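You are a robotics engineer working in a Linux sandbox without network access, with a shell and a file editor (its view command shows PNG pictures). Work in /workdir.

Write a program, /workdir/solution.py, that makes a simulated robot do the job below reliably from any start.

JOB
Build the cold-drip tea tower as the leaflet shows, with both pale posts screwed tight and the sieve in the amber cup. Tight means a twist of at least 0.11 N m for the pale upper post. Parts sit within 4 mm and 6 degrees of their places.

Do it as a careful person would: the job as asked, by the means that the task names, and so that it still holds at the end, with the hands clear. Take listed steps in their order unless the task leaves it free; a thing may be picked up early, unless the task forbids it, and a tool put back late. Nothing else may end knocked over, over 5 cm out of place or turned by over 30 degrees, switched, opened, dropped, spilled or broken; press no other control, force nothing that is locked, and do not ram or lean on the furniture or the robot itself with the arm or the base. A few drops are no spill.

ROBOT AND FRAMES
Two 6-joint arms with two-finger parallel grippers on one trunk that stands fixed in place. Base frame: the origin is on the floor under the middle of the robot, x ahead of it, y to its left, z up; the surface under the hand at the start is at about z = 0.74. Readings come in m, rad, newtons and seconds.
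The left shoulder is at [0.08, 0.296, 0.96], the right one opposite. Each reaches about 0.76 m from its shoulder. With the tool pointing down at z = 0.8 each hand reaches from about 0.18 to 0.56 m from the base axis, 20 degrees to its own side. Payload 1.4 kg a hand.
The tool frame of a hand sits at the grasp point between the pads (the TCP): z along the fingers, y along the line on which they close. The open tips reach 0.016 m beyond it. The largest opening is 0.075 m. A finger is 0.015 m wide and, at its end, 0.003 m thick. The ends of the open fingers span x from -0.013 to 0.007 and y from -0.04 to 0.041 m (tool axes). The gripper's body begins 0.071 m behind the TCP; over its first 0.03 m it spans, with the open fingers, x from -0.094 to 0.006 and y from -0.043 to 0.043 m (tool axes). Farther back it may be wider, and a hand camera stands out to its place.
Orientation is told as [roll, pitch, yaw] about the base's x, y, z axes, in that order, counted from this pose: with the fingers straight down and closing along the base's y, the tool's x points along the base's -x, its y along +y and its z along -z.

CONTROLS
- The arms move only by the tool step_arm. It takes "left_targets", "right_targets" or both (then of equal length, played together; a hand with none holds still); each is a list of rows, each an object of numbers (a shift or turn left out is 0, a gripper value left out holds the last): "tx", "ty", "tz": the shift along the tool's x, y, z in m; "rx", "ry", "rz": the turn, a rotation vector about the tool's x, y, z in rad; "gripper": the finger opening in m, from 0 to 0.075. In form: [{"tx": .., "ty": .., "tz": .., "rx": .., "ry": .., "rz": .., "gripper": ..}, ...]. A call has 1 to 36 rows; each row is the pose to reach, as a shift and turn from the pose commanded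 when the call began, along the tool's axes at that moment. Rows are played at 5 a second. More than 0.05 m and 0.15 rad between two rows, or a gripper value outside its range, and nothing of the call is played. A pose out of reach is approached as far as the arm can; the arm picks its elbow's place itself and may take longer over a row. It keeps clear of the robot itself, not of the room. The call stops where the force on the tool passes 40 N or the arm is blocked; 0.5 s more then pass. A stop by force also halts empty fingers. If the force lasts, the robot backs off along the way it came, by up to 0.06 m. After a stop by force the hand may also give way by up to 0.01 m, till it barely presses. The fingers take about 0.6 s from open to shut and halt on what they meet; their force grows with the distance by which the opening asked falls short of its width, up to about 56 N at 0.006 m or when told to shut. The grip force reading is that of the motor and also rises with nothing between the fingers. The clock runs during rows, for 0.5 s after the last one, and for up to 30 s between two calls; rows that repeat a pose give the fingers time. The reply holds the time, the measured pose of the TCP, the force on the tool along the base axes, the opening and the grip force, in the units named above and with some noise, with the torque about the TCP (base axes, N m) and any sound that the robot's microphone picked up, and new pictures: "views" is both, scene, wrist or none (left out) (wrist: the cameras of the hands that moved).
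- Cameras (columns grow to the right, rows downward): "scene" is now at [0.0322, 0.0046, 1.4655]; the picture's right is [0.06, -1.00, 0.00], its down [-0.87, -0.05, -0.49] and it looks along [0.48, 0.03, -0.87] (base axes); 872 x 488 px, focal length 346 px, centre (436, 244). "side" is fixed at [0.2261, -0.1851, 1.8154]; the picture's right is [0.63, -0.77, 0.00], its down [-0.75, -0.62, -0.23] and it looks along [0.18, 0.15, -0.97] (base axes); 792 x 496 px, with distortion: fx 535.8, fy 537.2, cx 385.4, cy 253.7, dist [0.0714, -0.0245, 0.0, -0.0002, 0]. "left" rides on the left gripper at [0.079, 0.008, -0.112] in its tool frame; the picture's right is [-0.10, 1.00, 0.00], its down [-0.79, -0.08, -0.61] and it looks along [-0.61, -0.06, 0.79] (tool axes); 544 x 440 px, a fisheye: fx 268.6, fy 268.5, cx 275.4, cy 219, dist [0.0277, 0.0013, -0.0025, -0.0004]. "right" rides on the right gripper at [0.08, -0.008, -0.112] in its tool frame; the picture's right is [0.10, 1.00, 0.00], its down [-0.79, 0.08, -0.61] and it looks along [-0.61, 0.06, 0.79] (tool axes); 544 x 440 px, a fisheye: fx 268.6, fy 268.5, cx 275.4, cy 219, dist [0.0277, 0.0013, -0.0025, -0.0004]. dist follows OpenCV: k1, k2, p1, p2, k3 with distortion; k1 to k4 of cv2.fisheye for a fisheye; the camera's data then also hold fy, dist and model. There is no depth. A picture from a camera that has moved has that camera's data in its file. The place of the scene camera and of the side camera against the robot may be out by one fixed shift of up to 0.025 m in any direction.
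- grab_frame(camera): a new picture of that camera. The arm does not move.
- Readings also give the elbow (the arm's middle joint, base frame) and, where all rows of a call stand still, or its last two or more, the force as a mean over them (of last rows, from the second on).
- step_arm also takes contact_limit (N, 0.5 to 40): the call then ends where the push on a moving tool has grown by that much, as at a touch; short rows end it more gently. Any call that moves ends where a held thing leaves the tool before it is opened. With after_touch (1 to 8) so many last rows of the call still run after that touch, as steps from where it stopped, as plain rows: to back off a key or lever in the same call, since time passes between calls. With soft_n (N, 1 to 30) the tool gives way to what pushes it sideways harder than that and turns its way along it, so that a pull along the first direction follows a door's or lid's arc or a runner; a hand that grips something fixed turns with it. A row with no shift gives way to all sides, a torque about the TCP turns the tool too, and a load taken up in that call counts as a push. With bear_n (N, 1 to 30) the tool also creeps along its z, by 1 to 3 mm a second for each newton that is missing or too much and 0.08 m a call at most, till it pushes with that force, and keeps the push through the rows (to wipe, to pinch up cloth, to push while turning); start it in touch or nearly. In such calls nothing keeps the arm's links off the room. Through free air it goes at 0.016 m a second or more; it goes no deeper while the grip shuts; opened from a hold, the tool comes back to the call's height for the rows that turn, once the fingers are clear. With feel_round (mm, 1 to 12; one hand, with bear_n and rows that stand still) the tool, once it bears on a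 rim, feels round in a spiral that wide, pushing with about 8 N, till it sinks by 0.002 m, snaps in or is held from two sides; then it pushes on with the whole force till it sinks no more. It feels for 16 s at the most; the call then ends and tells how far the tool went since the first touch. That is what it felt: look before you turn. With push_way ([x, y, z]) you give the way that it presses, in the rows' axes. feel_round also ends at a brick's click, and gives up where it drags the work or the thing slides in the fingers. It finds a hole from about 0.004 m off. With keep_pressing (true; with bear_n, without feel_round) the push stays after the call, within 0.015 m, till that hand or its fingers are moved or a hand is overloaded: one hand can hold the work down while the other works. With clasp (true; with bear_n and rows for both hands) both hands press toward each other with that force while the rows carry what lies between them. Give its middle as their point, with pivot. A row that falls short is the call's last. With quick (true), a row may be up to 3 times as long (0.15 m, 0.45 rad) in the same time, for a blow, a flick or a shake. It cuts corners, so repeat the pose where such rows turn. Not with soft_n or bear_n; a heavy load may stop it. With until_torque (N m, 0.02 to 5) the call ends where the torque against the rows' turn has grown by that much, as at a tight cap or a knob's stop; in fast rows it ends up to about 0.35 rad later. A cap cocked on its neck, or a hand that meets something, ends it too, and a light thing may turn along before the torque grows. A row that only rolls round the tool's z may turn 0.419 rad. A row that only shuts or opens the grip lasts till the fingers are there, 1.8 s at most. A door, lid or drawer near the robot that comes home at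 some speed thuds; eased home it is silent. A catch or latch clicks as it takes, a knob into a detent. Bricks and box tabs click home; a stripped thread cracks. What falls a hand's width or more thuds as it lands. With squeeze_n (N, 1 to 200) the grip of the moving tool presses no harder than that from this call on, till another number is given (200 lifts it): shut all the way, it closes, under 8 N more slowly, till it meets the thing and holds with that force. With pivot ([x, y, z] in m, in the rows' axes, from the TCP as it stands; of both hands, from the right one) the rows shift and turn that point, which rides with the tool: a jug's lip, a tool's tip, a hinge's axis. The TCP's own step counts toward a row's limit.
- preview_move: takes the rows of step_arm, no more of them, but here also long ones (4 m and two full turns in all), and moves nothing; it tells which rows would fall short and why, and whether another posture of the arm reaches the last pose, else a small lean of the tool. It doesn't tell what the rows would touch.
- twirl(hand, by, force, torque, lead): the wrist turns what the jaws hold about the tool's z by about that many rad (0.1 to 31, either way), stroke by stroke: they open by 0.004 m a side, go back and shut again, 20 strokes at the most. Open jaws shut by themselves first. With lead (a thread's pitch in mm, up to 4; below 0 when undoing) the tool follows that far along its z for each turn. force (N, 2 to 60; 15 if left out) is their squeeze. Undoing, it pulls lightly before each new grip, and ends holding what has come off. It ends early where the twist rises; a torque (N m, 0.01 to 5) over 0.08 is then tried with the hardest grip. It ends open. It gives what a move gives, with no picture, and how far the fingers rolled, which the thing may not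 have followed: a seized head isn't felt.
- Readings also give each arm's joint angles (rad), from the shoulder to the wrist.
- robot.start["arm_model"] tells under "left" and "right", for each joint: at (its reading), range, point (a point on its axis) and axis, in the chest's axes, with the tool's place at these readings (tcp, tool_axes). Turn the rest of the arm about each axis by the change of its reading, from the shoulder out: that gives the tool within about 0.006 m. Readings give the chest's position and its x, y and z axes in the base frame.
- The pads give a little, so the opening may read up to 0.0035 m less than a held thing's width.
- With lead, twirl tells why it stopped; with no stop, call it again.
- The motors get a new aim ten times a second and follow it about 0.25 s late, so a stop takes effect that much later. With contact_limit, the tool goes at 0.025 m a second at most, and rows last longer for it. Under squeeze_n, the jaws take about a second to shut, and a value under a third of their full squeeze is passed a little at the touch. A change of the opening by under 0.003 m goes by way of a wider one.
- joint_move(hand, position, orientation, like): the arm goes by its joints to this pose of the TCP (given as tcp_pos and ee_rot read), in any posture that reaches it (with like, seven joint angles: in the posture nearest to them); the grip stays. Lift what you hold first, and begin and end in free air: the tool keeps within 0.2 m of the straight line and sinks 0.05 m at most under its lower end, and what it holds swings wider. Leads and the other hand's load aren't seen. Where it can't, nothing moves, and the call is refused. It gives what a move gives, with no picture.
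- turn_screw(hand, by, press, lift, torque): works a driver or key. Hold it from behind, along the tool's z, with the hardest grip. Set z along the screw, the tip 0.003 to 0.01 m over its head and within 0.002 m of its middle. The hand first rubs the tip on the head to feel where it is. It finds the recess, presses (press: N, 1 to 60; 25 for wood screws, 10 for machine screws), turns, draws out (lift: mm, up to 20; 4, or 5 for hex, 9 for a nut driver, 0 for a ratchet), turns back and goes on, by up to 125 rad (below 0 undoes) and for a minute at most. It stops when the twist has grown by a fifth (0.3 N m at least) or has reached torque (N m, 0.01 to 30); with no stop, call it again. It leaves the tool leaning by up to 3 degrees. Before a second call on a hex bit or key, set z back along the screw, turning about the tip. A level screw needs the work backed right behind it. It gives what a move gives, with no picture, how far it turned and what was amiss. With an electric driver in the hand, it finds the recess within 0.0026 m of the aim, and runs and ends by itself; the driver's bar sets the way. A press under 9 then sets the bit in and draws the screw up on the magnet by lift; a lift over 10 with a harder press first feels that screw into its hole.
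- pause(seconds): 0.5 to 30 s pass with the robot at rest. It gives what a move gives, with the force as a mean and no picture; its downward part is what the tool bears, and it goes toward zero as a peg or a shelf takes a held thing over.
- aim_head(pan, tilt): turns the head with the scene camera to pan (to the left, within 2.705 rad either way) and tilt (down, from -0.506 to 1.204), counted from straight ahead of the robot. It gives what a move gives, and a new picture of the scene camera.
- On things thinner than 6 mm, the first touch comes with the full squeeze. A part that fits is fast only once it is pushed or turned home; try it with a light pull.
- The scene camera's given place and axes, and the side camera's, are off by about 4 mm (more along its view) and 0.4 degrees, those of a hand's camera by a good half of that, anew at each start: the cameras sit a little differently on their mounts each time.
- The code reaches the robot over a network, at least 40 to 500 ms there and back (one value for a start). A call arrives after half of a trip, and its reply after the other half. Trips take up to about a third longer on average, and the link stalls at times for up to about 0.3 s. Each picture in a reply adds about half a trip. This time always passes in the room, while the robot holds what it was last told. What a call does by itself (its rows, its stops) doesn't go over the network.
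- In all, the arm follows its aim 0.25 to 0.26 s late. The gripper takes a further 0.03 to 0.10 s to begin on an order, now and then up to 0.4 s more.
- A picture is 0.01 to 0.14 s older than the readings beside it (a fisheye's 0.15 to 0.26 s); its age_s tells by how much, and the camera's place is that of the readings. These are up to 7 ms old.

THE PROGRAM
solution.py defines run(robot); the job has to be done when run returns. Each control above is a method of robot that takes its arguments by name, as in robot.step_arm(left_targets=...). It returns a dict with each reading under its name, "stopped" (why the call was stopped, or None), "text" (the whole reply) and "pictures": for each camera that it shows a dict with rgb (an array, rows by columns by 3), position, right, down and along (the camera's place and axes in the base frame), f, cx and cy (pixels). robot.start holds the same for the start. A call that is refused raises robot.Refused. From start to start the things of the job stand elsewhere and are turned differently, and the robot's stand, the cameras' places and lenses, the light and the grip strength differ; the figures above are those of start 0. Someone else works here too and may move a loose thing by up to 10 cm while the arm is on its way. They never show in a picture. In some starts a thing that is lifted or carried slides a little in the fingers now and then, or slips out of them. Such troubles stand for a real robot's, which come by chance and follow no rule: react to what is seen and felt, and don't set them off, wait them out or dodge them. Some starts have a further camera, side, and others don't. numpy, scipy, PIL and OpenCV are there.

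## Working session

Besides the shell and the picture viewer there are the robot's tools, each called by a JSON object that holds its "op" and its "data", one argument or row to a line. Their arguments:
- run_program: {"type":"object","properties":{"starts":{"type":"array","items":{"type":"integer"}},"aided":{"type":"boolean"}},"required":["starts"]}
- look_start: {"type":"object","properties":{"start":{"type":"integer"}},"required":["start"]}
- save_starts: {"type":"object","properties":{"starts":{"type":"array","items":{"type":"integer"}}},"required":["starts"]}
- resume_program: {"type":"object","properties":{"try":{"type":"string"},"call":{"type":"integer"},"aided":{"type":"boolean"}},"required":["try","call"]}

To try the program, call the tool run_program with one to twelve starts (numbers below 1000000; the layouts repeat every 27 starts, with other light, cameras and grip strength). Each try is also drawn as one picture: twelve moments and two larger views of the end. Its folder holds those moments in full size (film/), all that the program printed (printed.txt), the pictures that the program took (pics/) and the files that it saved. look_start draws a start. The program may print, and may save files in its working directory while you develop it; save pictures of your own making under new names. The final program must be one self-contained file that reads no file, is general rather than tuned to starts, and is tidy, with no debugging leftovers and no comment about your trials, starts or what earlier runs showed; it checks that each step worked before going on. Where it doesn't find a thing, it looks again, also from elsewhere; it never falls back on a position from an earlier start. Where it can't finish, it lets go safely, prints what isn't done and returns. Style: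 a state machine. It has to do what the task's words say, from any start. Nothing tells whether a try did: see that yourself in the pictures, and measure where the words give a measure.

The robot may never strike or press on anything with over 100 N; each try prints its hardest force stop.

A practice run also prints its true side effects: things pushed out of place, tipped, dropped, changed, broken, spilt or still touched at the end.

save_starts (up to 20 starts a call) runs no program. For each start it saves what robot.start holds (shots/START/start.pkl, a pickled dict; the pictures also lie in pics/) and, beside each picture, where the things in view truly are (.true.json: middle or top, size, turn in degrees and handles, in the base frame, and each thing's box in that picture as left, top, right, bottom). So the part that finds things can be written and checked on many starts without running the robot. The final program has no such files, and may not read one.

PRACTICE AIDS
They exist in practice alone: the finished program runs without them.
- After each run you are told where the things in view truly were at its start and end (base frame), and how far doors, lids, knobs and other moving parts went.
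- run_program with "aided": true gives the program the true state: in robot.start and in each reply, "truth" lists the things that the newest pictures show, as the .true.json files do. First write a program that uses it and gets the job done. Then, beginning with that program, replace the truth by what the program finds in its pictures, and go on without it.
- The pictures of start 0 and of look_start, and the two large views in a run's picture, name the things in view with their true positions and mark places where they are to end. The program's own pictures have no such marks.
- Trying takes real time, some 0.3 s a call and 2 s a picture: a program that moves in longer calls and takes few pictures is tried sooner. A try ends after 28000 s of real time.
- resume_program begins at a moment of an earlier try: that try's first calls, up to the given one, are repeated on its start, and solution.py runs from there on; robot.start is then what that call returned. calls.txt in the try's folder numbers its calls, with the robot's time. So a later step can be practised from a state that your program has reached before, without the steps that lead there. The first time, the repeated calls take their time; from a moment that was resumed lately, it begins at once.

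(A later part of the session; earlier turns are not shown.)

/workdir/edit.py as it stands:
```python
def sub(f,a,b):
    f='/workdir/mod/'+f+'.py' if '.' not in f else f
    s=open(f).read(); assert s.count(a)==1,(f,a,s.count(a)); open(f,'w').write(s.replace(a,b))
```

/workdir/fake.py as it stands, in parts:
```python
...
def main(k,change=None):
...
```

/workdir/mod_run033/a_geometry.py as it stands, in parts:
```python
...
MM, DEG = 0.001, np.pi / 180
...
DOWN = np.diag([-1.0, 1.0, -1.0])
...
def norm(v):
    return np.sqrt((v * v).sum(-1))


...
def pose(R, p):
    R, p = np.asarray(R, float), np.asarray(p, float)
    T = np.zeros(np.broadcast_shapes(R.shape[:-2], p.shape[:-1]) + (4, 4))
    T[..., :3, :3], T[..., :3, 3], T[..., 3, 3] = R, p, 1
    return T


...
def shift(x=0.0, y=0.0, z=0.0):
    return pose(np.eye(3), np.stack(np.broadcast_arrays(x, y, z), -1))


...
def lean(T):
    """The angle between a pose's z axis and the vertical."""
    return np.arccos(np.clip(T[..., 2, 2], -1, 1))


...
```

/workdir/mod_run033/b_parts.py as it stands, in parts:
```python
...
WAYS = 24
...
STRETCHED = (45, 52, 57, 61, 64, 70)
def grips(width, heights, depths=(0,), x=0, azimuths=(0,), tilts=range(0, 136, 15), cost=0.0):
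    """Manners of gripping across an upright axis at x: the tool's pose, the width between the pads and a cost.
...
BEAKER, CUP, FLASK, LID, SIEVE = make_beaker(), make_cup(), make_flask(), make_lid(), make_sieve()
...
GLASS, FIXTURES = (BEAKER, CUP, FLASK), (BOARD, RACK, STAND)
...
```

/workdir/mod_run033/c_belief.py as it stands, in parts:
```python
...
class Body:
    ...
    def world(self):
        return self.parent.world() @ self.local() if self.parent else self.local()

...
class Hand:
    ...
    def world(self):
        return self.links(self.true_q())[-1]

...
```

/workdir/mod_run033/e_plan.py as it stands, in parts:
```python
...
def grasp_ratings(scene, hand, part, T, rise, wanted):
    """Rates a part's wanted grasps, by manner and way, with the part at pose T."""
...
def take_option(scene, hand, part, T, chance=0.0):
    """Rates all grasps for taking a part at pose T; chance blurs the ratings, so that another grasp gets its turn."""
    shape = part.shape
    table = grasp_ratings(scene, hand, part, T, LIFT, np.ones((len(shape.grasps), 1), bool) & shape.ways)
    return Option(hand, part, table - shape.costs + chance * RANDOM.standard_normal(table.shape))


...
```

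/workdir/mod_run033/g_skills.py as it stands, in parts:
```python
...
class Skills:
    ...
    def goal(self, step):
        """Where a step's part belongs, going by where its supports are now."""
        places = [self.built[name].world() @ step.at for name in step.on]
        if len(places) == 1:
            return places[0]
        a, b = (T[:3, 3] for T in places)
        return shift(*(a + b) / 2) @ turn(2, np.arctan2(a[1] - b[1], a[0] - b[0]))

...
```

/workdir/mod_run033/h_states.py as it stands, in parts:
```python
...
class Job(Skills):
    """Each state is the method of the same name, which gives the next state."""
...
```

View /workdir/tmp/slip2044.png

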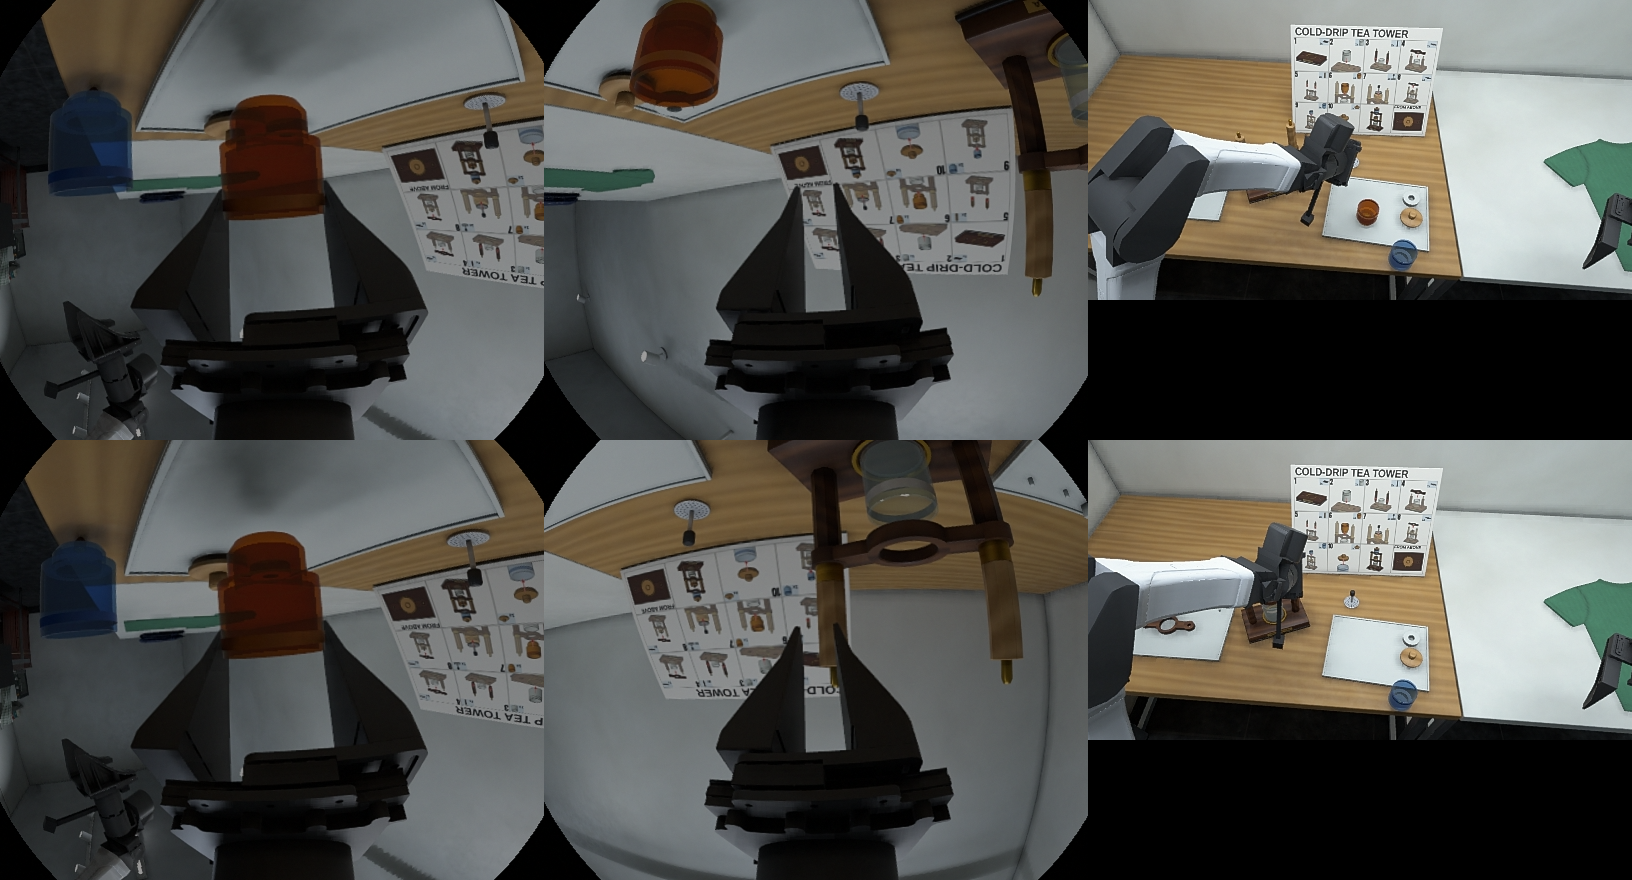

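```bash
cd /workdir && cat > grasp_stats.py <<'E'
# offline: which manner the planner picks for each part, and the best rating of every manner
from fake import *
import e_plan, h_states
def describe(shape,m):
    G=shape.grasps[m,0]; tilt=lean(G@pose(DOWN,np.zeros(3)))/DEG
    # where the part's axis crosses the pad plane's middle line
    return G,tilt
orig=Job.choose
def choose(self):
    st=orig(self)
    if st.name=='TAKE' and self.plan.part.shape in (*GLASS,LID,SIEVE):
        part=self.plan.part; shape=part.shape; step=self.todo[0]
        m=np.argwhere(np.isclose(shape.grasps,self.plan.grasp).all((2,3)))[0][0]
        def key(m):
            G=shape.grasps[m,0]; tilt=round(lean(G@pose(DOWN,np.zeros(3)))/DEG)
            best=None
            for d in (0,3,5,7,8,10.5):
                p=(G@shift(d*MM/3,0,d*MM))[:3,3]
                if norm(p[:2])<1e-5 and (best is None): best=(round(p[2]/MM),d)
            if tilt==0: best=('top',round(G[2,3]/MM))
            return best,tilt
        table={}
        for hand in self.hands:
            take=take_option(self.scene,hand,part,part.world()).ratings
            turns=range(0,WAYS,WAYS//shape.fold)
            wanted=np.any([np.roll(np.isfinite(take),k,1) for k in turns],0)
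            leave=grasp_ratings(self.scene,hand,part,self.goal(step),step.entry+.02,wanted)
            both=(take+np.max([np.roll(leave,-k,1) for k in turns],0)).max(1)
            for i,r in enumerate(both):
                k,t=key(i)
                if r>table.get(k,(-np.inf,))[0]: table[k]=(round(r,2),t)
        sys.stderr.write(f"{K} {part.name:11s} {key(m)} {self.plan.rating:.2f} {'stop' if self.stopover is not None else ''} | {sorted(table.items(),key=lambda kv:-kv[1][0])[:6]}\n".replace('np.float64',''))
    return st
Job.choose=choose
for k in sys.argv[1:]:
    K=k; main(int(k))
E
nproc; (python3 grasp_stats.py 0 1 2 3 4 5 6 7 8 9 10 11 12 13 > tmp/gs1.out 2> tmp/gs1.err &  python3 grasp_stats.py 19 14 15 16 17 18 20 21 22 23 24 25 26 > tmp/gs2.out 2> tmp/gs2.err; wait); cat tmp/gs1.err tmp/gs2.err | grep -E "cup|flask|beaker|Error|Trace" | sort -k2,2 -s | cut -c1-200
```

```text
2
0 amber cup   ((52, 8), 52) -0.66  | [((52, 8), ((-0.66), 52)), ((44, 8), ((-0.85), 52)), ((47, 0), ((-1.6), 30))]
1 amber cup   ((52, 8), 57) -1.14  | [((52, 8), ((-1.14), 57)), ((44, 8), ((-1.52), 57))]
2 amber cup   ((52, 8), 52) -0.69  | [((52, 8), ((-0.69), 52)), ((44, 8), ((-0.96), 52)), ((47, 0), ((-2.52), 60))]
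3 amber cup   ((52, 8), 52) -0.64  | [((52, 8), ((-0.64), 52)), ((44, 8), ((-0.84), 52)), ((47, 0), ((-0.86), 15))]
4 amber cup   ((52, 8), 52) -0.67  | [((52, 8), ((-0.67), 52)), ((47, 0), ((-0.86), 15)), ((44, 8), ((-0.88), 52))]
5 amber cup   ((52, 8), 52) -0.65  | [((52, 8), ((-0.65), 52)), ((44, 8), ((-0.86), 52)), ((47, 0), ((-1.7), 30))]
6 amber cup   ((52, 8), 52) -0.63  | [((52, 8), ((-0.63), 52)), ((44, 8), ((-0.84), 52)), ((47, 0), ((-1.03), 15))]
7 amber cup   ((47, 0), 15) -1.00  | [((47, 0), ((-1.0), 15))]
8 amber cup   ((52, 8), 52) -0.66  | [((52, 8), ((-0.66), 52)), ((44, 8), ((-0.84), 52)), ((47, 0), ((-1.45), 60))]
9 amber cup   ((52, 8), 52) -0.66  | [((52, 8), ((-0.66), 52)), ((44, 8), ((-0.73), 45)), ((47, 0), ((-1.16), 15))]
10 amber cup   ((52, 8), 57) -0.63  | [((52, 8), ((-0.63), 57)), ((44, 8), ((-0.79), 52)), ((47, 0), ((-1.37), 60))]
11 amber cup   ((52, 8), 52) -0.71  | [((52, 8), ((-0.71), 52)), ((44, 8), ((-0.94), 52)), ((47, 0), ((-1.33), 15))]
12 amber cup   ((52, 8), 57) -1.15  | [((52, 8), ((-1.15), 57)), ((44, 8), ((-1.63), 52)), ((47, 0), ((-1.85), 30))]
13 amber cup   ((47, 0), 15) -0.80  | [((47, 0), ((-0.8), 15)), ((52, 8), ((-1.09), 57)), ((44, 8), ((-1.42), 52)), ((38, 0), ((-3.23), 30))]
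19 amber cup   ((52, 8), 57) -0.61  | [((52, 8), ((-0.61), 57)), ((44, 8), ((-0.78), 57)), ((47, 0), ((-1.36), 60))]
14 amber cup   ((52, 8), 52) -0.68  | [((52, 8), ((-0.68), 52)), ((44, 8), ((-0.88), 52)), ((47, 0), ((-1.28), 45)), ((38, 0), ((-1.75), 45))]
15 amber cup   ((52, 8), 52) -0.65  | [((52, 8), ((-0.65), 52)), ((44, 8), ((-0.87), 52)), ((47, 0), ((-1.32), 15))]
16 amber cup   ((52, 8), 45) -0.65  | [((52, 8), ((-0.65), 45)), ((44, 8), ((-0.92), 45)), ((47, 0), ((-0.95), 15))]
17 amber cup   ((52, 8), 52) -0.68  | [((52, 8), ((-0.68), 52)), ((44, 8), ((-0.93), 52)), ((47, 0), ((-1.07), 15))]
18 amber cup   ((52, 8), 52) -0.81  | [((52, 8), ((-0.81), 52)), ((44, 8), ((-1.08), 52)), ((47, 0), ((-2.51), 60))]
20 amber cup   ((52, 8), 57) -0.68  | [((52, 8), ((-0.68), 57)), ((44, 8), ((-0.85), 57)), ((47, 0), ((-1.42), 60))]
21 amber cup   ((52, 8), 61) -1.48  | [((52, 8), ((-1.48), 61)), ((44, 8), ((-2.43), 61))]
22 amber cup   ((52, 8), 57) -0.62  | [((52, 8), ((-0.62), 57)), ((44, 8), ((-0.78), 52)), ((47, 0), ((-1.01), 15))]
23 amber cup   ((52, 8), 61) -2.06  | [((52, 8), ((-2.06), 61))]
24 amber cup   ((52, 8), 57) -0.61  | [((52, 8), ((-0.61), 57)), ((44, 8), ((-0.76), 52)), ((47, 0), ((-1.35), 60))]
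25 amber cup   ((52, 8), 52) -0.79  | [((52, 8), ((-0.79), 52)), ((44, 8), ((-1.04), 52)), ((47, 0), ((-2.47), 60))]
26 amber cup   ((52, 8), 52) -0.65  | [((52, 8), ((-0.65), 52)), ((44, 8), ((-0.86), 52)), ((47, 0), ((-1.68), 30))]
0 beaker      ((50, 8), 45) -0.47  | [((50, 8), ((-0.47), 45)), ((44, 8), ((-0.51), 45)), ((44, 0), ((-0.58), 45)), ((32, 0), ((-0.81), 45))]
1 beaker      ((50, 8), 45) -0.39  | [((50, 8), ((-0.39), 45)), ((44, 8), ((-0.45), 45)), ((44, 0), ((-0.46), 30)), ((32, 0), ((-0.57), 30))]
2 beaker      ((50, 8), 45) -0.40  | [((50, 8), ((-0.4), 45)), ((44, 8), ((-0.45), 45)), ((44, 0), ((-0.48), 30)), ((32, 0), ((-0.59), 30))]
3 beaker      ((44, 0), 15) -0.41  | [((44, 0), ((-0.41), 15)), (('top', 44), ((-0.42), 0)), ((32, 0), ((-0.46), 15)), (('top', 32), ((-0.47), 0)), ((44, 8), ((-0.49), 45)), ((50, 8), ((-0.49), 45))]
4 beaker      ((50, 8), 45) -0.39  | [((50, 8), ((-0.39), 45)), ((44, 0), ((-0.41), 15)), ((44, 8), ((-0.44), 45)), (('top', 44), ((-0.46), 0)), (('top', 32), ((-0.49), 0)), ((32, 0), ((-0.49), 15))]
5 beaker      ((50, 8), 45) -0.40  | [((50, 8), ((-0.4), 45)), ((44, 8), ((-0.45), 45)), ((44, 0), ((-0.51), 45)), ((32, 0), ((-0.66), 30))]
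6 beaker      ((50, 8), 45) -0.40  | [((50, 8), ((-0.4), 45)), ((44, 0), ((-0.44), 30)), ((44, 8), ((-0.47), 45)), ((32, 0), ((-0.53), 15)), (('top', 32), ((-0.56), 0)), (('top', 44), ((-0.56), 0))]
7 beaker      (('top', 44), 0) -0.43  | [(('top', 44), ((-0.43), 0)), ((44, 0), ((-0.43), 15)), ((50, 8), ((-0.46), 45)), (('top', 32), ((-0.47), 0)), ((32, 0), ((-0.51), 15)), ((44, 8), ((-0.54), 45)
8 beaker      ((50, 8), 45) -0.40  | [((50, 8), ((-0.4), 45)), ((44, 8), ((-0.45), 45)), ((44, 0), ((-0.49), 45)), ((32, 0), ((-0.66), 45))]
9 beaker      ((50, 8), 45) -0.39  | [((50, 8), ((-0.39), 45)), ((44, 8), ((-0.44), 45)), ((44, 0), ((-0.45), 30)), ((32, 0), ((-0.56), 30)), (('top', 32), ((-0.8), 0)), (('top', 44), ((-0.85), 0))]
10 beaker      ((50, 8), 45) -0.41  | [((50, 8), ((-0.41), 45)), ((44, 8), ((-0.46), 45)), ((44, 0), ((-0.52), 45)), ((32, 0), ((-0.68), 30))]
11 beaker      ((50, 8), 45) -0.48  | [((44, 0), ((-0.48), 30)), ((50, 8), ((-0.48), 45)), ((44, 8), ((-0.52), 45)), ((32, 0), ((-0.55), 30)), (('top', 32), ((-0.63), 0)), (('top', 44), ((-0.66), 0))]
12 beaker      ((50, 8), 45) -0.40  | [((50, 8), ((-0.4), 45)), ((44, 8), ((-0.45), 45)), ((44, 0), ((-0.49), 45)), ((32, 0), ((-0.64), 45))]
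13 beaker      ((50, 8), 45) -0.41  | [((50, 8), ((-0.41), 45)), ((44, 8), ((-0.46), 45)), ((44, 0), ((-0.5), 45)), ((32, 0), ((-0.63), 30))]
19 beaker      ((50, 8), 45) -0.39  | [((50, 8), ((-0.39), 45)), ((44, 8), ((-0.44), 45)), ((44, 0), ((-0.45), 30)), ((32, 0), ((-0.56), 30)), (('top', 32), ((-1.06), 0)), (('top', 44), ((-1.26), 0))]
14 beaker      (('top', 44), 0) -0.39  | [(('top', 44), ((-0.39), 0)), ((44, 0), ((-0.39), 15)), ((50, 8), ((-0.39), 45)), (('top', 32), ((-0.43), 0)), ((44, 8), ((-0.44), 45)), ((32, 0), ((-0.45), 15
15 beaker      ((44, 0), 15) -0.46  | [((44, 0), ((-0.46), 15)), ((50, 8), ((-0.48), 45)), ((44, 8), ((-0.5), 45)), ((32, 0), ((-0.5), 15)), (('top', 44), ((-0.53), 0)), (('top', 32), ((-0.54), 0))]
16 beaker      ((44, 0), 15) -0.41  | [((44, 0), ((-0.41), 15)), ((50, 8), ((-0.41), 45)), (('top', 44), ((-0.43), 0)), (('top', 32), ((-0.46), 0)), ((44, 8), ((-0.46), 45)), ((32, 0), ((-0.49), 15))]
17 beaker      ((50, 8), 45) -0.46  | [((50, 8), ((-0.46), 45)), ((44, 8), ((-0.59), 45)), ((44, 0), ((-0.63), 30)), ((32, 0), ((-0.73), 30))]
18 beaker      ((50, 8), 45) -0.40  | [((50, 8), ((-0.4), 45)), ((44, 8), ((-0.45), 45)), ((44, 0), ((-0.5), 45)), ((32, 0), ((-0.66), 45))]
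20 beaker      ((50, 8), 45) -0.41  | [((50, 8), ((-0.41), 45)), ((44, 8), ((-0.46), 45)), ((44, 0), ((-0.5), 45)), ((32, 0), ((-0.66), 45))]
21 beaker      ((44, 0), 30) -0.44  | [((44, 0), ((-0.44), 30)), ((50, 8), ((-0.45), 45)), ((32, 0), ((-0.53), 30)), ((44, 8), ((-0.53), 45)), (('top', 44), ((-0.61), 0)), (('top', 32), ((-0.9), 0))]
22 beaker      ((50, 8), 45) -0.66  | [((50, 8), ((-0.66), 45)), ((44, 8), ((-0.85), 45)), ((44, 0), ((-1.35), 45))]
23 beaker      ((50, 8), 45) -0.39  | [((50, 8), ((-0.39), 45)), ((44, 8), ((-0.44), 45)), ((44, 0), ((-0.48), 45)), ((32, 0), ((-0.58), 30)), (('top', 32), ((-2.14), 0))]
24 beaker      ((50, 8), 45) -0.39  | [((50, 8), ((-0.39), 45)), ((44, 0), ((-0.43), 15)), ((44, 8), ((-0.44), 45)), ((32, 0), ((-0.51), 15)), (('top', 44), ((-0.61), 0)), (('top', 32), ((-0.63), 0))]
25 beaker      ((50, 8), 45) -0.39  | [((50, 8), ((-0.39), 45)), ((44, 8), ((-0.43), 45)), ((44, 0), ((-0.44), 30)), ((32, 0), ((-0.53), 15)), (('top', 32), ((-0.58), 0)), (('top', 44), ((-0.58), 0))]
26 beaker      ((50, 8), 45) -0.80  | [((50, 8), ((-0.8), 45)), ((44, 0), ((-0.93), 30)), ((44, 8), ((-1.77), 45)), ((32, 0), ((-1.98), 30))]
0 blue flask  ((64, 8), 64) -0.54  | [((64, 8), ((-0.54), 64)), ((52, 8), ((-0.6), 64)), ((54, 0), ((-0.68), 75)), ((42, 0), ((-0.73), 75))]
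1 blue flask  ((64, 8), 61) -0.69  | [((64, 8), ((-0.69), 61)), ((52, 8), ((-0.83), 57)), ((54, 0), ((-1.31), 60))]
2 blue flask  ((64, 8), 45) -0.43  | [((64, 8), ((-0.43), 45)), ((52, 8), ((-0.52), 45)), ((54, 0), ((-0.57), 45)), ((42, 0), ((-0.81), 45))]
3 blue flask  ((64, 8), 45) -0.40  | [((64, 8), ((-0.4), 45)), ((52, 8), ((-0.49), 45)), ((54, 0), ((-0.5), 30)), ((42, 0), ((-0.73), 30))]
4 blue flask  ((64, 8), 45) -0.41  | [((64, 8), ((-0.41), 45)), ((52, 8), ((-0.5), 45)), ((54, 0), ((-0.53), 30)), ((42, 0), ((-0.75), 30))]
5 blue flask  ((64, 8), 45) -0.40  | [((64, 8), ((-0.4), 45)), ((52, 8), ((-0.49), 45)), ((54, 0), ((-0.5), 30)), ((42, 0), ((-0.72), 30))]
6 blue flask  ((64, 8), 45) -0.42  | [((64, 8), ((-0.42), 45)), ((52, 8), ((-0.51), 45)), ((54, 0), ((-0.55), 45)), ((42, 0), ((-0.81), 45))]
7 blue flask  ((54, 0), 90) -0.91  | [((54, 0), ((-0.91), 90)), ((42, 0), ((-1.38), 90))]
8 blue flask  ((64, 8), 52) -0.49  | [((64, 8), ((-0.49), 52)), ((52, 8), ((-0.57), 52)), ((54, 0), ((-0.68), 45)), ((42, 0), ((-0.91), 45))]
9 blue flask  ((64, 8), 45) -0.43  | [((64, 8), ((-0.43), 45)), ((52, 8), ((-0.51), 45)), ((54, 0), ((-0.56), 45)), ((42, 0), ((-0.81), 45))]
10 blue flask  ((42, 0), 90) -1.06  | [((42, 0), ((-1.06), 90)), ((54, 0), ((-1.27), 90))]
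11 blue flask  ((64, 8), 45) -0.42  | [((64, 8), ((-0.42), 45)), ((52, 8), ((-0.5), 45)), ((54, 0), ((-0.55), 45)), ((42, 0), ((-0.79), 45))]
12 blue flask  ((64, 8), 52) -0.48  | [((64, 8), ((-0.48), 52)), ((52, 8), ((-0.56), 52)), ((54, 0), ((-0.64), 45)), ((42, 0), ((-0.86), 45))]
13 blue flask  ((64, 8), 45) -0.41  | [((64, 8), ((-0.41), 45)), ((52, 8), ((-0.49), 45)), ((54, 0), ((-0.51), 30)), ((42, 0), ((-0.73), 30))]
19 blue flask  ((64, 8), 45) -0.44  | [((64, 8), ((-0.44), 45)), ((52, 8), ((-0.52), 45)), ((54, 0), ((-0.57), 45)), ((42, 0), ((-0.81), 45))]
14 blue flask  ((54, 0), 90) -0.76  | [((54, 0), ((-0.76), 90)), ((42, 0), ((-0.79), 90))]
15 blue flask  ((64, 8), 61) -1.96  | [((64, 8), ((-1.96), 61)), ((52, 8), ((-2.02), 45))]
16 blue flask  ((64, 8), 45) -0.41  | [((64, 8), ((-0.41), 45)), ((52, 8), ((-0.49), 45)), ((54, 0), ((-0.51), 30)), ((42, 0), ((-0.74), 30))]
17 blue flask  ((64, 8), 45) -0.41  | [((64, 8), ((-0.41), 45)), ((52, 8), ((-0.5), 45)), ((54, 0), ((-0.54), 45)), ((42, 0), ((-0.78), 30))]
18 blue flask  ((64, 8), 45) -0.40  | [((64, 8), ((-0.4), 45)), ((52, 8), ((-0.49), 45)), ((54, 0), ((-0.5), 30)), ((42, 0), ((-0.73), 30))]
20 blue flask  ((64, 8), 57) -0.51  | [((64, 8), ((-0.51), 57)), ((52, 8), ((-0.59), 52)), ((54, 0), ((-0.82), 45)), ((42, 0), ((-0.99), 45))]
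21 blue flask  ((64, 8), 45) -0.43  | [((64, 8), ((-0.43), 45)), ((52, 8), ((-0.51), 45)), ((54, 0), ((-0.55), 45)), ((42, 0), ((-0.8), 45))]
22 blue flask  ((64, 8), 45) -0.42  | [((64, 8), ((-0.42), 45)), ((52, 8), ((-0.5), 45)), ((54, 0), ((-0.55), 45)), ((42, 0), ((-0.79), 45))]
23 blue flask  ((64, 8), 52) -0.50  | [((64, 8), ((-0.5), 52)), ((52, 8), ((-0.6), 52)), ((54, 0), ((-0.69), 45)), ((42, 0), ((-0.95), 45))]
24 blue flask  ((64, 8), 61) -0.86  | [((52, 8), ((-0.86), 52)), ((64, 8), ((-0.86), 61)), ((54, 0), ((-1.2), 60)), ((42, 0), ((-1.45), 60))]
25 blue flask  ((64, 8), 45) -0.41  | [((64, 8), ((-0.41), 45)), ((52, 8), ((-0.5), 45)), ((54, 0), ((-0.52), 30)), ((42, 0), ((-0.75), 30))]
26 blue flask  ((64, 8), 45) -0.40  | [((64, 8), ((-0.4), 45)), ((54, 0), ((-0.49), 30)), ((52, 8), ((-0.49), 45)), ((42, 0), ((-0.72), 30))]
```

```bash
cd /workdir && python3 - <<'E'
from edit import sub
sub('b_parts','''def fingertips(width, heights, depth=10.5,''','''def by_wall(width, heights, near_rim):
    """Manners of gripping a vessel. The less of the pads lies on its wall, the more a manner costs."""
    low = near_rim - 8
    return (grips(width, heights) + grips(width, (low + 2,), (3,), tilts=STRETCHED, cost=0.1)
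            + grips(width, (low,), (8,), tilts=STRETCHED, cost=0.3)
            + grips(width, (near_rim,), (8,), tilts=STRETCHED, cost=0.7))


def fingertips(width, heights, depth=10.5,''')
sub('b_parts','grips(54, (32, 44)) + grips(54, (44, 50), (8,), tilts=STRETCHED)','by_wall(54, (32, 44), 50)')
sub('b_parts','grips(53, (38, 47)) + grips(53, (44, 52), (8,), tilts=STRETCHED)','by_wall(53, (38, 47), 52)')
sub('b_parts','grips(57.5, (42, 54)) + grips(57.5, (52, 64), (8,), tilts=STRETCHED)','by_wall(57.5, (42, 54), 64)')
E
(python3 grasp_stats.py 0 1 2 3 4 5 6 7 8 9 10 11 12 13 > tmp/gs1b.out 2> tmp/gs1b.err &  python3 grasp_stats.py 19 14 15 16 17 18 20 21 22 23 24 25 26 > tmp/gs2b.out 2> tmp/gs2b.err; wait); cat tmp/gs1b.err tmp/gs2b.err | grep -E "cup|flask|beaker|Error|Trace" | sort -k2,2 -s | cut -c1-170; cat tmp/gs1b.out tmp/gs2b.out | cut -c1-220
```

```text
0 amber cup   ((44, 8), 52) -1.16  | [((44, 8), ((-1.16), 52)), ((46, 3), ((-1.37), 57)), ((52, 8), ((-1.37), 52)), ((47, 0), ((-1.61), 30))]
1 amber cup   ((44, 8), 57) -1.85  | [((44, 8), ((-1.85), 57)), ((52, 8), ((-1.86), 57)), ((46, 3), ((-2.07), 57))]
2 amber cup   ((44, 8), 52) -1.28  | [((44, 8), ((-1.28), 52)), ((52, 8), ((-1.41), 52)), ((46, 3), ((-1.64), 57)), ((47, 0), ((-2.54), 60))]
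3 amber cup   ((47, 0), 15) -0.86  | [((47, 0), ((-0.86), 15)), ((44, 8), ((-1.15), 52)), ((52, 8), ((-1.34), 52)), ((46, 3), ((-1.37), 57))]
4 amber cup   ((47, 0), 15) -0.86  | [((47, 0), ((-0.86), 15)), ((44, 8), ((-1.17), 52)), ((52, 8), ((-1.36), 52)), ((46, 3), ((-1.4), 57))]
5 amber cup   ((44, 8), 52) -1.16  | [((44, 8), ((-1.16), 52)), ((52, 8), ((-1.35), 52)), ((46, 3), ((-1.38), 57)), ((47, 0), ((-1.7), 30))]
6 amber cup   ((47, 0), 15) -1.06  | [((47, 0), ((-1.06), 15)), ((44, 8), ((-1.16), 52)), ((52, 8), ((-1.35), 52)), ((46, 3), ((-1.38), 57))]
7 amber cup   ((47, 0), 15) -1.00  | [((47, 0), ((-1.0), 15))]
8 amber cup   ((46, 3), 57) -1.14  | [((46, 3), ((-1.14), 57)), ((44, 8), ((-1.14), 52)), ((52, 8), ((-1.36), 52)), ((47, 0), ((-1.45), 60))]
9 amber cup   ((46, 3), 45) -0.96  | [((46, 3), ((-0.96), 45)), ((44, 8), ((-1.03), 45)), ((47, 0), ((-1.17), 15)), ((52, 8), ((-1.36), 52))]
10 amber cup   ((46, 3), 57) -1.11  | [((46, 3), ((-1.11), 57)), ((44, 8), ((-1.12), 57)), ((52, 8), ((-1.35), 57)), ((47, 0), ((-1.42), 60))]
11 amber cup   ((44, 8), 52) -1.21  | [((44, 8), ((-1.21), 52)), ((47, 0), ((-1.29), 30)), ((52, 8), ((-1.38), 52)), ((46, 3), ((-1.42), 57))]
12 amber cup   ((47, 0), 30) -1.57  | [((47, 0), ((-1.57), 30)), ((52, 8), ((-1.83), 57)), ((44, 8), ((-1.9), 52)), ((46, 3), ((-2.15), 45))]
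13 amber cup   ((47, 0), 15) -0.80  | [((47, 0), ((-0.8), 15)), ((44, 8), ((-1.72), 52)), ((52, 8), ((-1.79), 57)), ((46, 3), ((-2.27), 57)), ((38, 0), ((-3.23), 30))]
19 amber cup   ((46, 3), 57) -1.03  | [((46, 3), ((-1.03), 57)), ((44, 8), ((-1.06), 57)), ((52, 8), ((-1.3), 57)), ((47, 0), ((-1.33), 60))]
14 amber cup   ((44, 8), 52) -1.18  | [((44, 8), ((-1.18), 52)), ((47, 0), ((-1.28), 45)), ((46, 3), ((-1.3), 45)), ((52, 8), ((-1.37), 52)), ((38, 0), ((-1.75), 45))]
15 amber cup   ((44, 8), 52) -1.17  | [((44, 8), ((-1.17), 52)), ((47, 0), ((-1.32), 15)), ((52, 8), ((-1.35), 52)), ((46, 3), ((-1.41), 57))]
16 amber cup   ((47, 0), 15) -0.95  | [((47, 0), ((-0.95), 15)), ((44, 8), ((-1.34), 52)), ((52, 8), ((-1.42), 52)), ((46, 3), ((-2.36), 57))]
17 amber cup   ((47, 0), 15) -1.07  | [((47, 0), ((-1.07), 15)), ((44, 8), ((-1.23), 52)), ((52, 8), ((-1.38), 52)), ((46, 3), ((-1.76), 57))]
18 amber cup   ((44, 8), 52) -1.36  | [((44, 8), ((-1.36), 52)), ((52, 8), ((-1.5), 52)), ((46, 3), ((-1.76), 57)), ((47, 0), ((-2.5), 60))]
20 amber cup   ((46, 3), 57) -1.13  | [((46, 3), ((-1.13), 57)), ((44, 8), ((-1.15), 57)), ((52, 8), ((-1.38), 57)), ((47, 0), ((-1.43), 60))]
21 amber cup   ((52, 8), 61) -2.18  | [((52, 8), ((-2.18), 61)), ((44, 8), ((-2.73), 61))]
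22 amber cup   ((47, 0), 15) -0.98  | [((47, 0), ((-0.98), 15)), ((46, 3), ((-1.1), 57)), ((44, 8), ((-1.11), 57)), ((52, 8), ((-1.34), 57))]
23 amber cup   ((52, 8), 64) -3.44  | [((52, 8), ((-3.44), 64))]
24 amber cup   ((46, 3), 57) -1.09  | [((46, 3), ((-1.09), 57)), ((44, 8), ((-1.1), 57)), ((52, 8), ((-1.33), 57)), ((47, 0), ((-1.4), 60))]
25 amber cup   ((44, 8), 52) -1.34  | [((44, 8), ((-1.34), 52)), ((46, 3), ((-1.38), 52)), ((52, 8), ((-1.49), 52)), ((47, 0), ((-2.47), 60))]
26 amber cup   ((44, 8), 52) -1.11  | [((44, 8), ((-1.11), 52)), ((46, 3), ((-1.14), 52)), ((52, 8), ((-1.31), 52)), ((47, 0), ((-1.64), 30))]
0 beaker      ((44, 0), 45) -0.58  | [((44, 0), ((-0.58), 45)), ((44, 3), ((-0.65), 45)), ((32, 0), ((-0.81), 45)), ((42, 8), ((-0.82), 45)), ((50, 8), ((-1.17), 45))]
1 beaker      ((44, 0), 30) -0.46  | [((44, 0), ((-0.46), 30)), ((32, 0), ((-0.57), 30)), ((44, 3), ((-0.58), 45)), ((42, 8), ((-0.77), 45)), ((50, 8), ((-1.09), 45))]
2 beaker      ((44, 0), 30) -0.48  | [((44, 0), ((-0.48), 30)), ((44, 3), ((-0.58), 45)), ((32, 0), ((-0.59), 30)), ((42, 8), ((-0.77), 45)), ((50, 8), ((-1.1), 45))]
3 beaker      ((44, 0), 15) -0.41  | [((44, 0), ((-0.41), 15)), (('top', 44), ((-0.42), 0)), ((32, 0), ((-0.46), 15)), (('top', 32), ((-0.47), 0)), ((44, 3), ((-0.61), 45
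4 beaker      ((44, 0), 15) -0.41  | [((44, 0), ((-0.41), 15)), (('top', 44), ((-0.46), 0)), (('top', 32), ((-0.49), 0)), ((32, 0), ((-0.49), 15)), ((44, 3), ((-0.56), 45
5 beaker      ((44, 0), 45) -0.51  | [((44, 0), ((-0.51), 45)), ((44, 3), ((-0.59), 45)), ((32, 0), ((-0.66), 30)), ((42, 8), ((-0.77), 45)), ((50, 8), ((-1.1), 45))]
6 beaker      ((44, 0), 30) -0.44  | [((44, 0), ((-0.44), 30)), ((32, 0), ((-0.53), 15)), (('top', 32), ((-0.56), 0)), (('top', 44), ((-0.56), 0)), ((44, 3), ((-0.62), 45
7 beaker      (('top', 44), 0) -0.43  | [(('top', 44), ((-0.43), 0)), ((44, 0), ((-0.43), 15)), (('top', 32), ((-0.47), 0)), ((32, 0), ((-0.51), 15)), ((44, 3), ((-0.67),
8 beaker      ((44, 0), 45) -0.49  | [((44, 0), ((-0.49), 45)), ((44, 3), ((-0.58), 45)), ((32, 0), ((-0.66), 45)), ((42, 8), ((-0.77), 45)), ((50, 8), ((-1.1), 45))]
9 beaker      ((44, 0), 30) -0.45  | [((44, 0), ((-0.45), 30)), ((32, 0), ((-0.56), 30)), ((44, 3), ((-0.56), 45)), ((42, 8), ((-0.75), 45)), (('top', 32), ((-0.8), 0)), 
10 beaker      ((44, 0), 45) -0.52  | [((44, 0), ((-0.52), 45)), ((44, 3), ((-0.59), 45)), ((32, 0), ((-0.68), 30)), ((42, 8), ((-0.77), 45)), ((50, 8), ((-1.11), 45))]
11 beaker      ((44, 0), 30) -0.48  | [((44, 0), ((-0.48), 30)), ((32, 0), ((-0.55), 30)), (('top', 32), ((-0.63), 0)), ((44, 3), ((-0.65), 45)), (('top', 44), ((-0.66), 
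12 beaker      ((44, 0), 45) -0.49  | [((44, 0), ((-0.49), 45)), ((44, 3), ((-0.57), 45)), ((32, 0), ((-0.64), 45)), ((42, 8), ((-0.76), 45)), ((50, 8), ((-1.1), 45))]
13 beaker      ((44, 0), 45) -0.50  | [((44, 0), ((-0.5), 45)), ((44, 3), ((-0.59), 45)), ((32, 0), ((-0.63), 30)), ((42, 8), ((-0.78), 45)), ((50, 8), ((-1.11), 45))]
19 beaker      ((44, 0), 30) -0.45  | [((44, 0), ((-0.45), 30)), ((32, 0), ((-0.56), 30)), ((44, 3), ((-0.57), 45)), ((42, 8), ((-0.76), 45)), (('top', 32), ((-1.06), 0))
14 beaker      (('top', 44), 0) -0.39  | [(('top', 44), ((-0.39), 0)), ((44, 0), ((-0.39), 15)), (('top', 32), ((-0.43), 0)), ((32, 0), ((-0.45), 15)), ((44, 3), ((-0.58)
15 beaker      ((44, 0), 15) -0.46  | [((44, 0), ((-0.46), 15)), ((32, 0), ((-0.5), 15)), (('top', 44), ((-0.53), 0)), (('top', 32), ((-0.54), 0)), ((44, 3), ((-0.65), 45
16 beaker      ((44, 0), 15) -0.41  | [((44, 0), ((-0.41), 15)), (('top', 44), ((-0.43), 0)), (('top', 32), ((-0.46), 0)), ((32, 0), ((-0.49), 15)), ((44, 3), ((-0.59), 4
17 beaker      ((44, 0), 30) -0.63  | [((44, 0), ((-0.63), 30)), ((32, 0), ((-0.73), 30)), ((44, 3), ((-0.84), 52)), ((42, 8), ((-0.95), 45)), ((50, 8), ((-1.16), 45))]
18 beaker      ((44, 0), 45) -0.50  | [((44, 0), ((-0.5), 45)), ((44, 3), ((-0.58), 45)), ((32, 0), ((-0.66), 45)), ((42, 8), ((-0.77), 45)), ((50, 8), ((-1.1), 45))]
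20 beaker      ((44, 0), 45) -0.50  | [((44, 0), ((-0.5), 45)), ((44, 3), ((-0.58), 45)), ((32, 0), ((-0.66), 45)), ((42, 8), ((-0.77), 45)), ((50, 8), ((-1.11), 45))]
21 beaker      ((44, 0), 30) -0.44  | [((44, 0), ((-0.44), 30)), ((32, 0), ((-0.53), 30)), (('top', 44), ((-0.61), 0)), ((44, 3), ((-0.68), 45)), ((42, 8), ((-0.85), 45))
22 beaker      ((44, 3), 45) -1.20  | [((44, 3), ((-1.2), 45)), ((42, 8), ((-1.24), 45)), ((44, 0), ((-1.35), 45)), ((50, 8), ((-1.36), 45))]
23 beaker      ((44, 0), 30) -0.48  | [((44, 0), ((-0.48), 45)), ((44, 3), ((-0.56), 45)), ((32, 0), ((-0.58), 30)), ((42, 8), ((-0.76), 45)), ((50, 8), ((-1.09), 45)), (
24 beaker      ((44, 0), 15) -0.43  | [((44, 0), ((-0.43), 15)), ((32, 0), ((-0.51), 15)), ((44, 3), ((-0.56), 45)), (('top', 44), ((-0.61), 0)), (('top', 32), ((-0.63), 
25 beaker      ((44, 0), 30) -0.44  | [((44, 0), ((-0.44), 30)), ((32, 0), ((-0.53), 15)), ((44, 3), ((-0.56), 45)), (('top', 32), ((-0.58), 0)), (('top', 44), ((-0.58), 
26 beaker      ((44, 0), 30) -0.93  | [((44, 0), ((-0.93), 30)), ((50, 8), ((-1.5), 45)), ((32, 0), ((-1.98), 30)), ((42, 8), ((-2.35), 45)), ((44, 3), ((-2.45), 45))]
0 blue flask  ((54, 0), 75) -0.68  | [((54, 0), ((-0.68), 75)), ((58, 3), ((-0.72), 64)), ((42, 0), ((-0.73), 75)), ((56, 8), ((-0.88), 61)), ((64, 8), ((-1.24), 64))]
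1 blue flask  ((58, 3), 57) -0.91  | [((58, 3), ((-0.91), 57)), ((56, 8), ((-1.06), 57)), ((54, 0), ((-1.31), 60)), ((64, 8), ((-1.39), 61))]
2 blue flask  ((54, 0), 45) -0.57  | [((54, 0), ((-0.57), 45)), ((58, 3), ((-0.61), 45)), ((56, 8), ((-0.8), 45)), ((42, 0), ((-0.81), 45)), ((64, 8), ((-1.13), 45))]
3 blue flask  ((54, 0), 30) -0.50  | [((54, 0), ((-0.5), 30)), ((58, 3), ((-0.58), 45)), ((42, 0), ((-0.73), 30)), ((56, 8), ((-0.77), 45)), ((64, 8), ((-1.1), 45))]
4 blue flask  ((54, 0), 30) -0.52  | [((54, 0), ((-0.52), 30)), ((58, 3), ((-0.58), 45)), ((42, 0), ((-0.75), 30)), ((56, 8), ((-0.77), 45)), ((64, 8), ((-1.11), 45))]
5 blue flask  ((54, 0), 30) -0.50  | [((54, 0), ((-0.5), 30)), ((58, 3), ((-0.58), 45)), ((42, 0), ((-0.72), 30)), ((56, 8), ((-0.77), 45)), ((64, 8), ((-1.1), 45))]
6 blue flask  ((54, 0), 45) -0.55  | [((54, 0), ((-0.55), 45)), ((58, 3), ((-0.59), 45)), ((56, 8), ((-0.78), 45)), ((42, 0), ((-0.81), 45)), ((64, 8), ((-1.12), 45))]
7 blue flask  ((54, 0), 90) -0.91  | [((54, 0), ((-0.91), 90)), ((42, 0), ((-1.38), 90))]
8 blue flask  ((58, 3), 52) -0.66  | [((58, 3), ((-0.66), 57)), ((54, 0), ((-0.68), 45)), ((56, 8), ((-0.85), 57)), ((42, 0), ((-0.91), 45)), ((64, 8), ((-1.19), 52))]
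9 blue flask  ((54, 0), 45) -0.56  | [((54, 0), ((-0.56), 45)), ((58, 3), ((-0.6), 45)), ((56, 8), ((-0.79), 45)), ((42, 0), ((-0.81), 45)), ((64, 8), ((-1.13), 45))]
10 blue flask  ((42, 0), 90) -1.05  | [((42, 0), ((-1.05), 90)), ((54, 0), ((-1.22), 90))]
11 blue flask  ((54, 0), 45) -0.55  | [((54, 0), ((-0.55), 45)), ((58, 3), ((-0.59), 45)), ((56, 8), ((-0.78), 45)), ((42, 0), ((-0.79), 45)), ((64, 8), ((-1.12), 45))]
12 blue flask  ((54, 0), 45) -0.64  | [((54, 0), ((-0.64), 45)), ((58, 3), ((-0.64), 52)), ((56, 8), ((-0.83), 52)), ((42, 0), ((-0.86), 45)), ((64, 8), ((-1.18), 52))]
13 blue flask  ((54, 0), 30) -0.51  | [((54, 0), ((-0.51), 30)), ((58, 3), ((-0.58), 45)), ((42, 0), ((-0.73), 30)), ((56, 8), ((-0.77), 45)), ((64, 8), ((-1.11), 45))]
19 blue flask  ((54, 0), 45) -0.57  | [((54, 0), ((-0.57), 45)), ((58, 3), ((-0.61), 45)), ((56, 8), ((-0.8), 45)), ((42, 0), ((-0.81), 45)), ((64, 8), ((-1.14), 45))]
14 blue flask  ((54, 0), 90) -0.76  | [((54, 0), ((-0.76), 90)), ((42, 0), ((-0.79), 90))]
15 blue flask  ((56, 8), 57) -2.31  | [((56, 8), ((-2.31), 57)), ((64, 8), ((-2.65), 61))]
16 blue flask  ((54, 0), 30) -0.50  | [((54, 0), ((-0.5), 30)), ((58, 3), ((-0.58), 45)), ((42, 0), ((-0.74), 30)), ((56, 8), ((-0.77), 45)), ((64, 8), ((-1.11), 45))]
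17 blue flask  ((54, 0), 45) -0.54  | [((54, 0), ((-0.54), 45)), ((58, 3), ((-0.58), 45)), ((56, 8), ((-0.77), 45)), ((42, 0), ((-0.78), 30)), ((64, 8), ((-1.11), 45))]
18 blue flask  ((54, 0), 30) -0.51  | [((54, 0), ((-0.51), 30)), ((58, 3), ((-0.58), 45)), ((42, 0), ((-0.73), 30)), ((56, 8), ((-0.77), 45)), ((64, 8), ((-1.1), 45))]
20 blue flask  ((58, 3), 52) -0.68  | [((58, 3), ((-0.68), 52)), ((54, 0), ((-0.83), 45)), ((56, 8), ((-0.87), 52)), ((42, 0), ((-0.99), 45)), ((64, 8), ((-1.21), 57))]
21 blue flask  ((54, 0), 45) -0.56  | [((54, 0), ((-0.56), 45)), ((58, 3), ((-0.6), 45)), ((56, 8), ((-0.79), 45)), ((42, 0), ((-0.8), 45)), ((64, 8), ((-1.13), 45))]
22 blue flask  ((54, 0), 45) -0.55  | [((54, 0), ((-0.55), 45)), ((58, 3), ((-0.59), 45)), ((56, 8), ((-0.78), 45)), ((42, 0), ((-0.79), 45)), ((64, 8), ((-1.12), 45))]
23 blue flask  ((58, 3), 52) -0.68  | [((58, 3), ((-0.68), 52)), ((54, 0), ((-0.69), 45)), ((56, 8), ((-0.86), 52)), ((42, 0), ((-0.95), 45)), ((64, 8), ((-1.2), 52))]
24 blue flask  ((58, 3), 57) -1.08  | [((58, 3), ((-1.08), 57)), ((54, 0), ((-1.2), 60)), ((56, 8), ((-1.2), 57)), ((42, 0), ((-1.45), 60)), ((64, 8), ((-1.56), 61))]
25 blue flask  ((54, 0), 30) -0.52  | [((54, 0), ((-0.52), 30)), ((58, 3), ((-0.58), 45)), ((42, 0), ((-0.75), 30)), ((56, 8), ((-0.77), 45)), ((64, 8), ((-1.11), 45))]
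26 blue flask  ((54, 0), 30) -0.50  | [((54, 0), ((-0.5), 30)), ((58, 3), ((-0.58), 45)), ((42, 0), ((-0.73), 30)), ((56, 8), ((-0.77), 45)), ((64, 8), ((-1.1), 45))]
0 left 0 t868 cpu19 r-0.5 l-0.4 l-0.5 l-0.7 l-0.4 l-0.5 l-1.1 r-0.6 l-1.9 r-0.6 l-0.6 ['left 0.506 90 60', 'right 0.385 90 75'] []
1 left 0 t865 cpu22 l-0.4 l-0.4 l-0.4 l-0.5 l-0.5 l-0.4 l-1.8 l-1.2 l-0.8 r-0.9 l-0.5 ['left 0.114 90 60', 'left 0.503 90 60'] []
2 left 0 t867 cpu25 l-0.4 l-0.4 l-0.4 l-0.4 l-0.4 l-0.4 r-1.2 r-0.6 l-0.5 l-0.5 l-0.4 ['left 0.479 90 45', 'left 0.502 90 45'] []
3 left 0 t840 cpu26 r-0.4 l-0.4 l-0.4 l-0.4 l-0.4 l-0.4 r-0.8 r-0.4 l-0.4 r-0.5 l-0.5 ['left 0.503 90 45', 'right 0.693 135 30'] []
4 left 0 t841 cpu27 r-0.4 l-0.4 l-0.4 l-0.4 l-0.4 l-0.4 r-0.8 r-0.4 l-0.9 r-0.5 r-0.5 ['left 0.492 90 45', 'left 0.478 90 30'] []
5 left 0 t826 cpu28 r-0.5 l-0.4 l-0.4 l-0.4 l-0.4 l-0.4 r-1.1 r-0.4 l-0.5 l-0.4 r-0.4 ['right 0.494 90 60', 'left 0.603 180 15'] []
6 left 0 t856 cpu30 l-0.4 l-0.4 l-0.4 l-0.4 l-0.4 l-0.4 l-1.0 l-0.4 l-0.7 r-0.5 r-0.5 ['right 0.492 90 60', 'left 0.505 90 60'] []
7 left 0 t822 cpu27 l-0.4 l-0.5 l-0.5 l-0.4 l-0.4 l-0.4 l-1 l-0.4 l-0.6 r-0.9 l-0.8 ['left 0.835 180 0', 'left 0.843 180 0'] []
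8 left 0 t860 cpu24 l-0.4 l-0.4 l-0.5 l-0.5 l-0.4 l-0.6 r-1.1 r-0.5 l-0.7 r-0.6 l-0.7 ['left 0.5 90 60', 'right 0.23 90 60'] []
9 left 0 t835 cpu21 r-0.4 l-0.4 l-0.4 l-0.5 l-0.4 l-0.4 r-0.9 r-0.6 l-0.7 r-0.5 r-0.4 ['left 0.505 90 60', 'left 0.505 90 60'] []
10 left 0 t853 cpu23 r-0.5 l-0.4 l-0.5 l-0.5 l-0.4 l-0.8 r-1.1 r-0.4 l-1.2 r-1.0 r-0.7 ['left 0.5 90 60', 'right 0.478 90 60'] []
11 left 0 t841 cpu22 r-0.4 l-0.4 l-0.4 r-0.9 l-0.5 l-0.4 l-1.2 r-0.4 l-2.3 r-0.5 r-0.6 ['right 0.68 135 60', 'left 0.502 90 60'] []
12 left 0 t907 cpu22 r-0.4 l-0.4 l-0.4 l-0.4 l-0.4 l-0.4 r-1.5 r-0.8 l-1.0 r-0.6 l-0.4 ['left 0.501 90 45', 'left -0.183 45 60'] []
13 left 0 t896 cpu27 l-0.5 l-0.4 l-0.4 l-0.4 l-0.4 l-0.4 l-0.7 l-0.5 l-0.6 l-0.5 l-0.4 ['left 0.476 90 45', 'left 0.503 90 45'] []
19 left 0 t871 cpu22 l-0.4 l-0.4 l-0.4 l-0.5 l-0.4 l-0.4 l-1.0 l-1.6 l-0.6 l-0.5 l-0.7 ['left 0.343 90 45', 'left 0.505 90 60'] []
14 left 0 t831 cpu26 l-0.3 l-0.4 l-0.4 l-0.4 l-0.4 l-0.4 l-1.1 r-0.4 l-0.8 r-0.7 r-0.6 ['left 0.504 90 45', 'left 0.854 180 0'] []
15 left 0 t903 cpu32 r-0.4 l-0.4 l-0.4 l-0.4 l-0.4 l-0.4 r-1.1 r-0.4 l-2.5* l-0.5 l-2.3 r-0.5 ['right 0.486 90 45', 'left 0.501 90 45'] []
16 left 0 t806 cpu28 r-0.4 l-0.4 l-0.4 l-0.4 l-0.4 l-0.4 r-0.9 r-0.9 l-0.8 r-0.5 r-0.4 ['right 0.5 90 45', 'left 0.553 180 15'] []
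17 left 0 t864 cpu29 r-0.6 l-0.4 l-0.4 l-0.4 l-0.4 l-0.4 r-1.0 r-0.4 r-0.5 r-0.5 r-0.5 ['right 0.762 135 60', 'left 0.502 90 60'] []
18 left 0 t855 cpu25 r-0.5 l-0.4 l-0.4 l-0.4 l-0.4 l-0.4 l-1.3 r-0.4 l-0.7 r-0.5 r-0.6 ['right 0.448 90 30', 'right 0.0497 90 30'] []
20 left 0 t836 cpu24 l-0.5 l-0.4 l-0.5 l-0.6 l-0.5 l-0.6 r-1.1 r-0.6 l-1.9 r-0.6 r-0.7 ['left 0.467 90 60', 'right 0.115 90 60'] []
21 left 0 t859 cpu28 l-0.4 l-0.4 l-0.4 l-0.4 l-0.4 l-0.4 l-2.1 l-0.4 l-0.7 r-0.5 l-1.3 ['left 0.502 90 45', 'right 0.487 90 60'] []
22 left 0 t904 cpu26 r-1.2 l-0.4 l-0.4 l-0.4 l-0.4 l-0.4 r-0.9 r-0.4 l-0.6 r-0.5 r-0.6 ['left 0.499 90 45', 'left -0.212 45 45'] []
23 left 0 t841 cpu25 r-0.4 l-0.4 l-0.4 l-0.4 l-0.4 l-0.4 l-3.4 r-0.4 l-0.5 r-0.6 r-0.4 ['right 0.539 135 60', 'left 0.504 90 45'] []
24 left 0 t876 cpu25 l-0.4 l-0.4 l-0.4 l-0.4 l-0.4 l-0.4 r-1.0 r-0.4 l-0.7 r-1.0 l-0.5 ['left 0.478 90 45', 'left 0.503 90 45'] []
25 left 0 t862 cpu27 l-0.4 l-0.4 l-0.4 l-0.4 l-0.4 l-0.4 r-1.3 l-0.4 l-0.6 l-0.5 l-0.4 ['left 0.468 90 45', 'left 0.505 90 45'] []
26 left 0 t807 cpu28 l-0.9 l-0.4 l-0.4 l-0.4 l-0.4 l-0.4 r-1.1 r-0.4 l-1.0 r-0.4 r-0.4 ['left 0.94 225 0', 'left 0.601 180 15'] []
```

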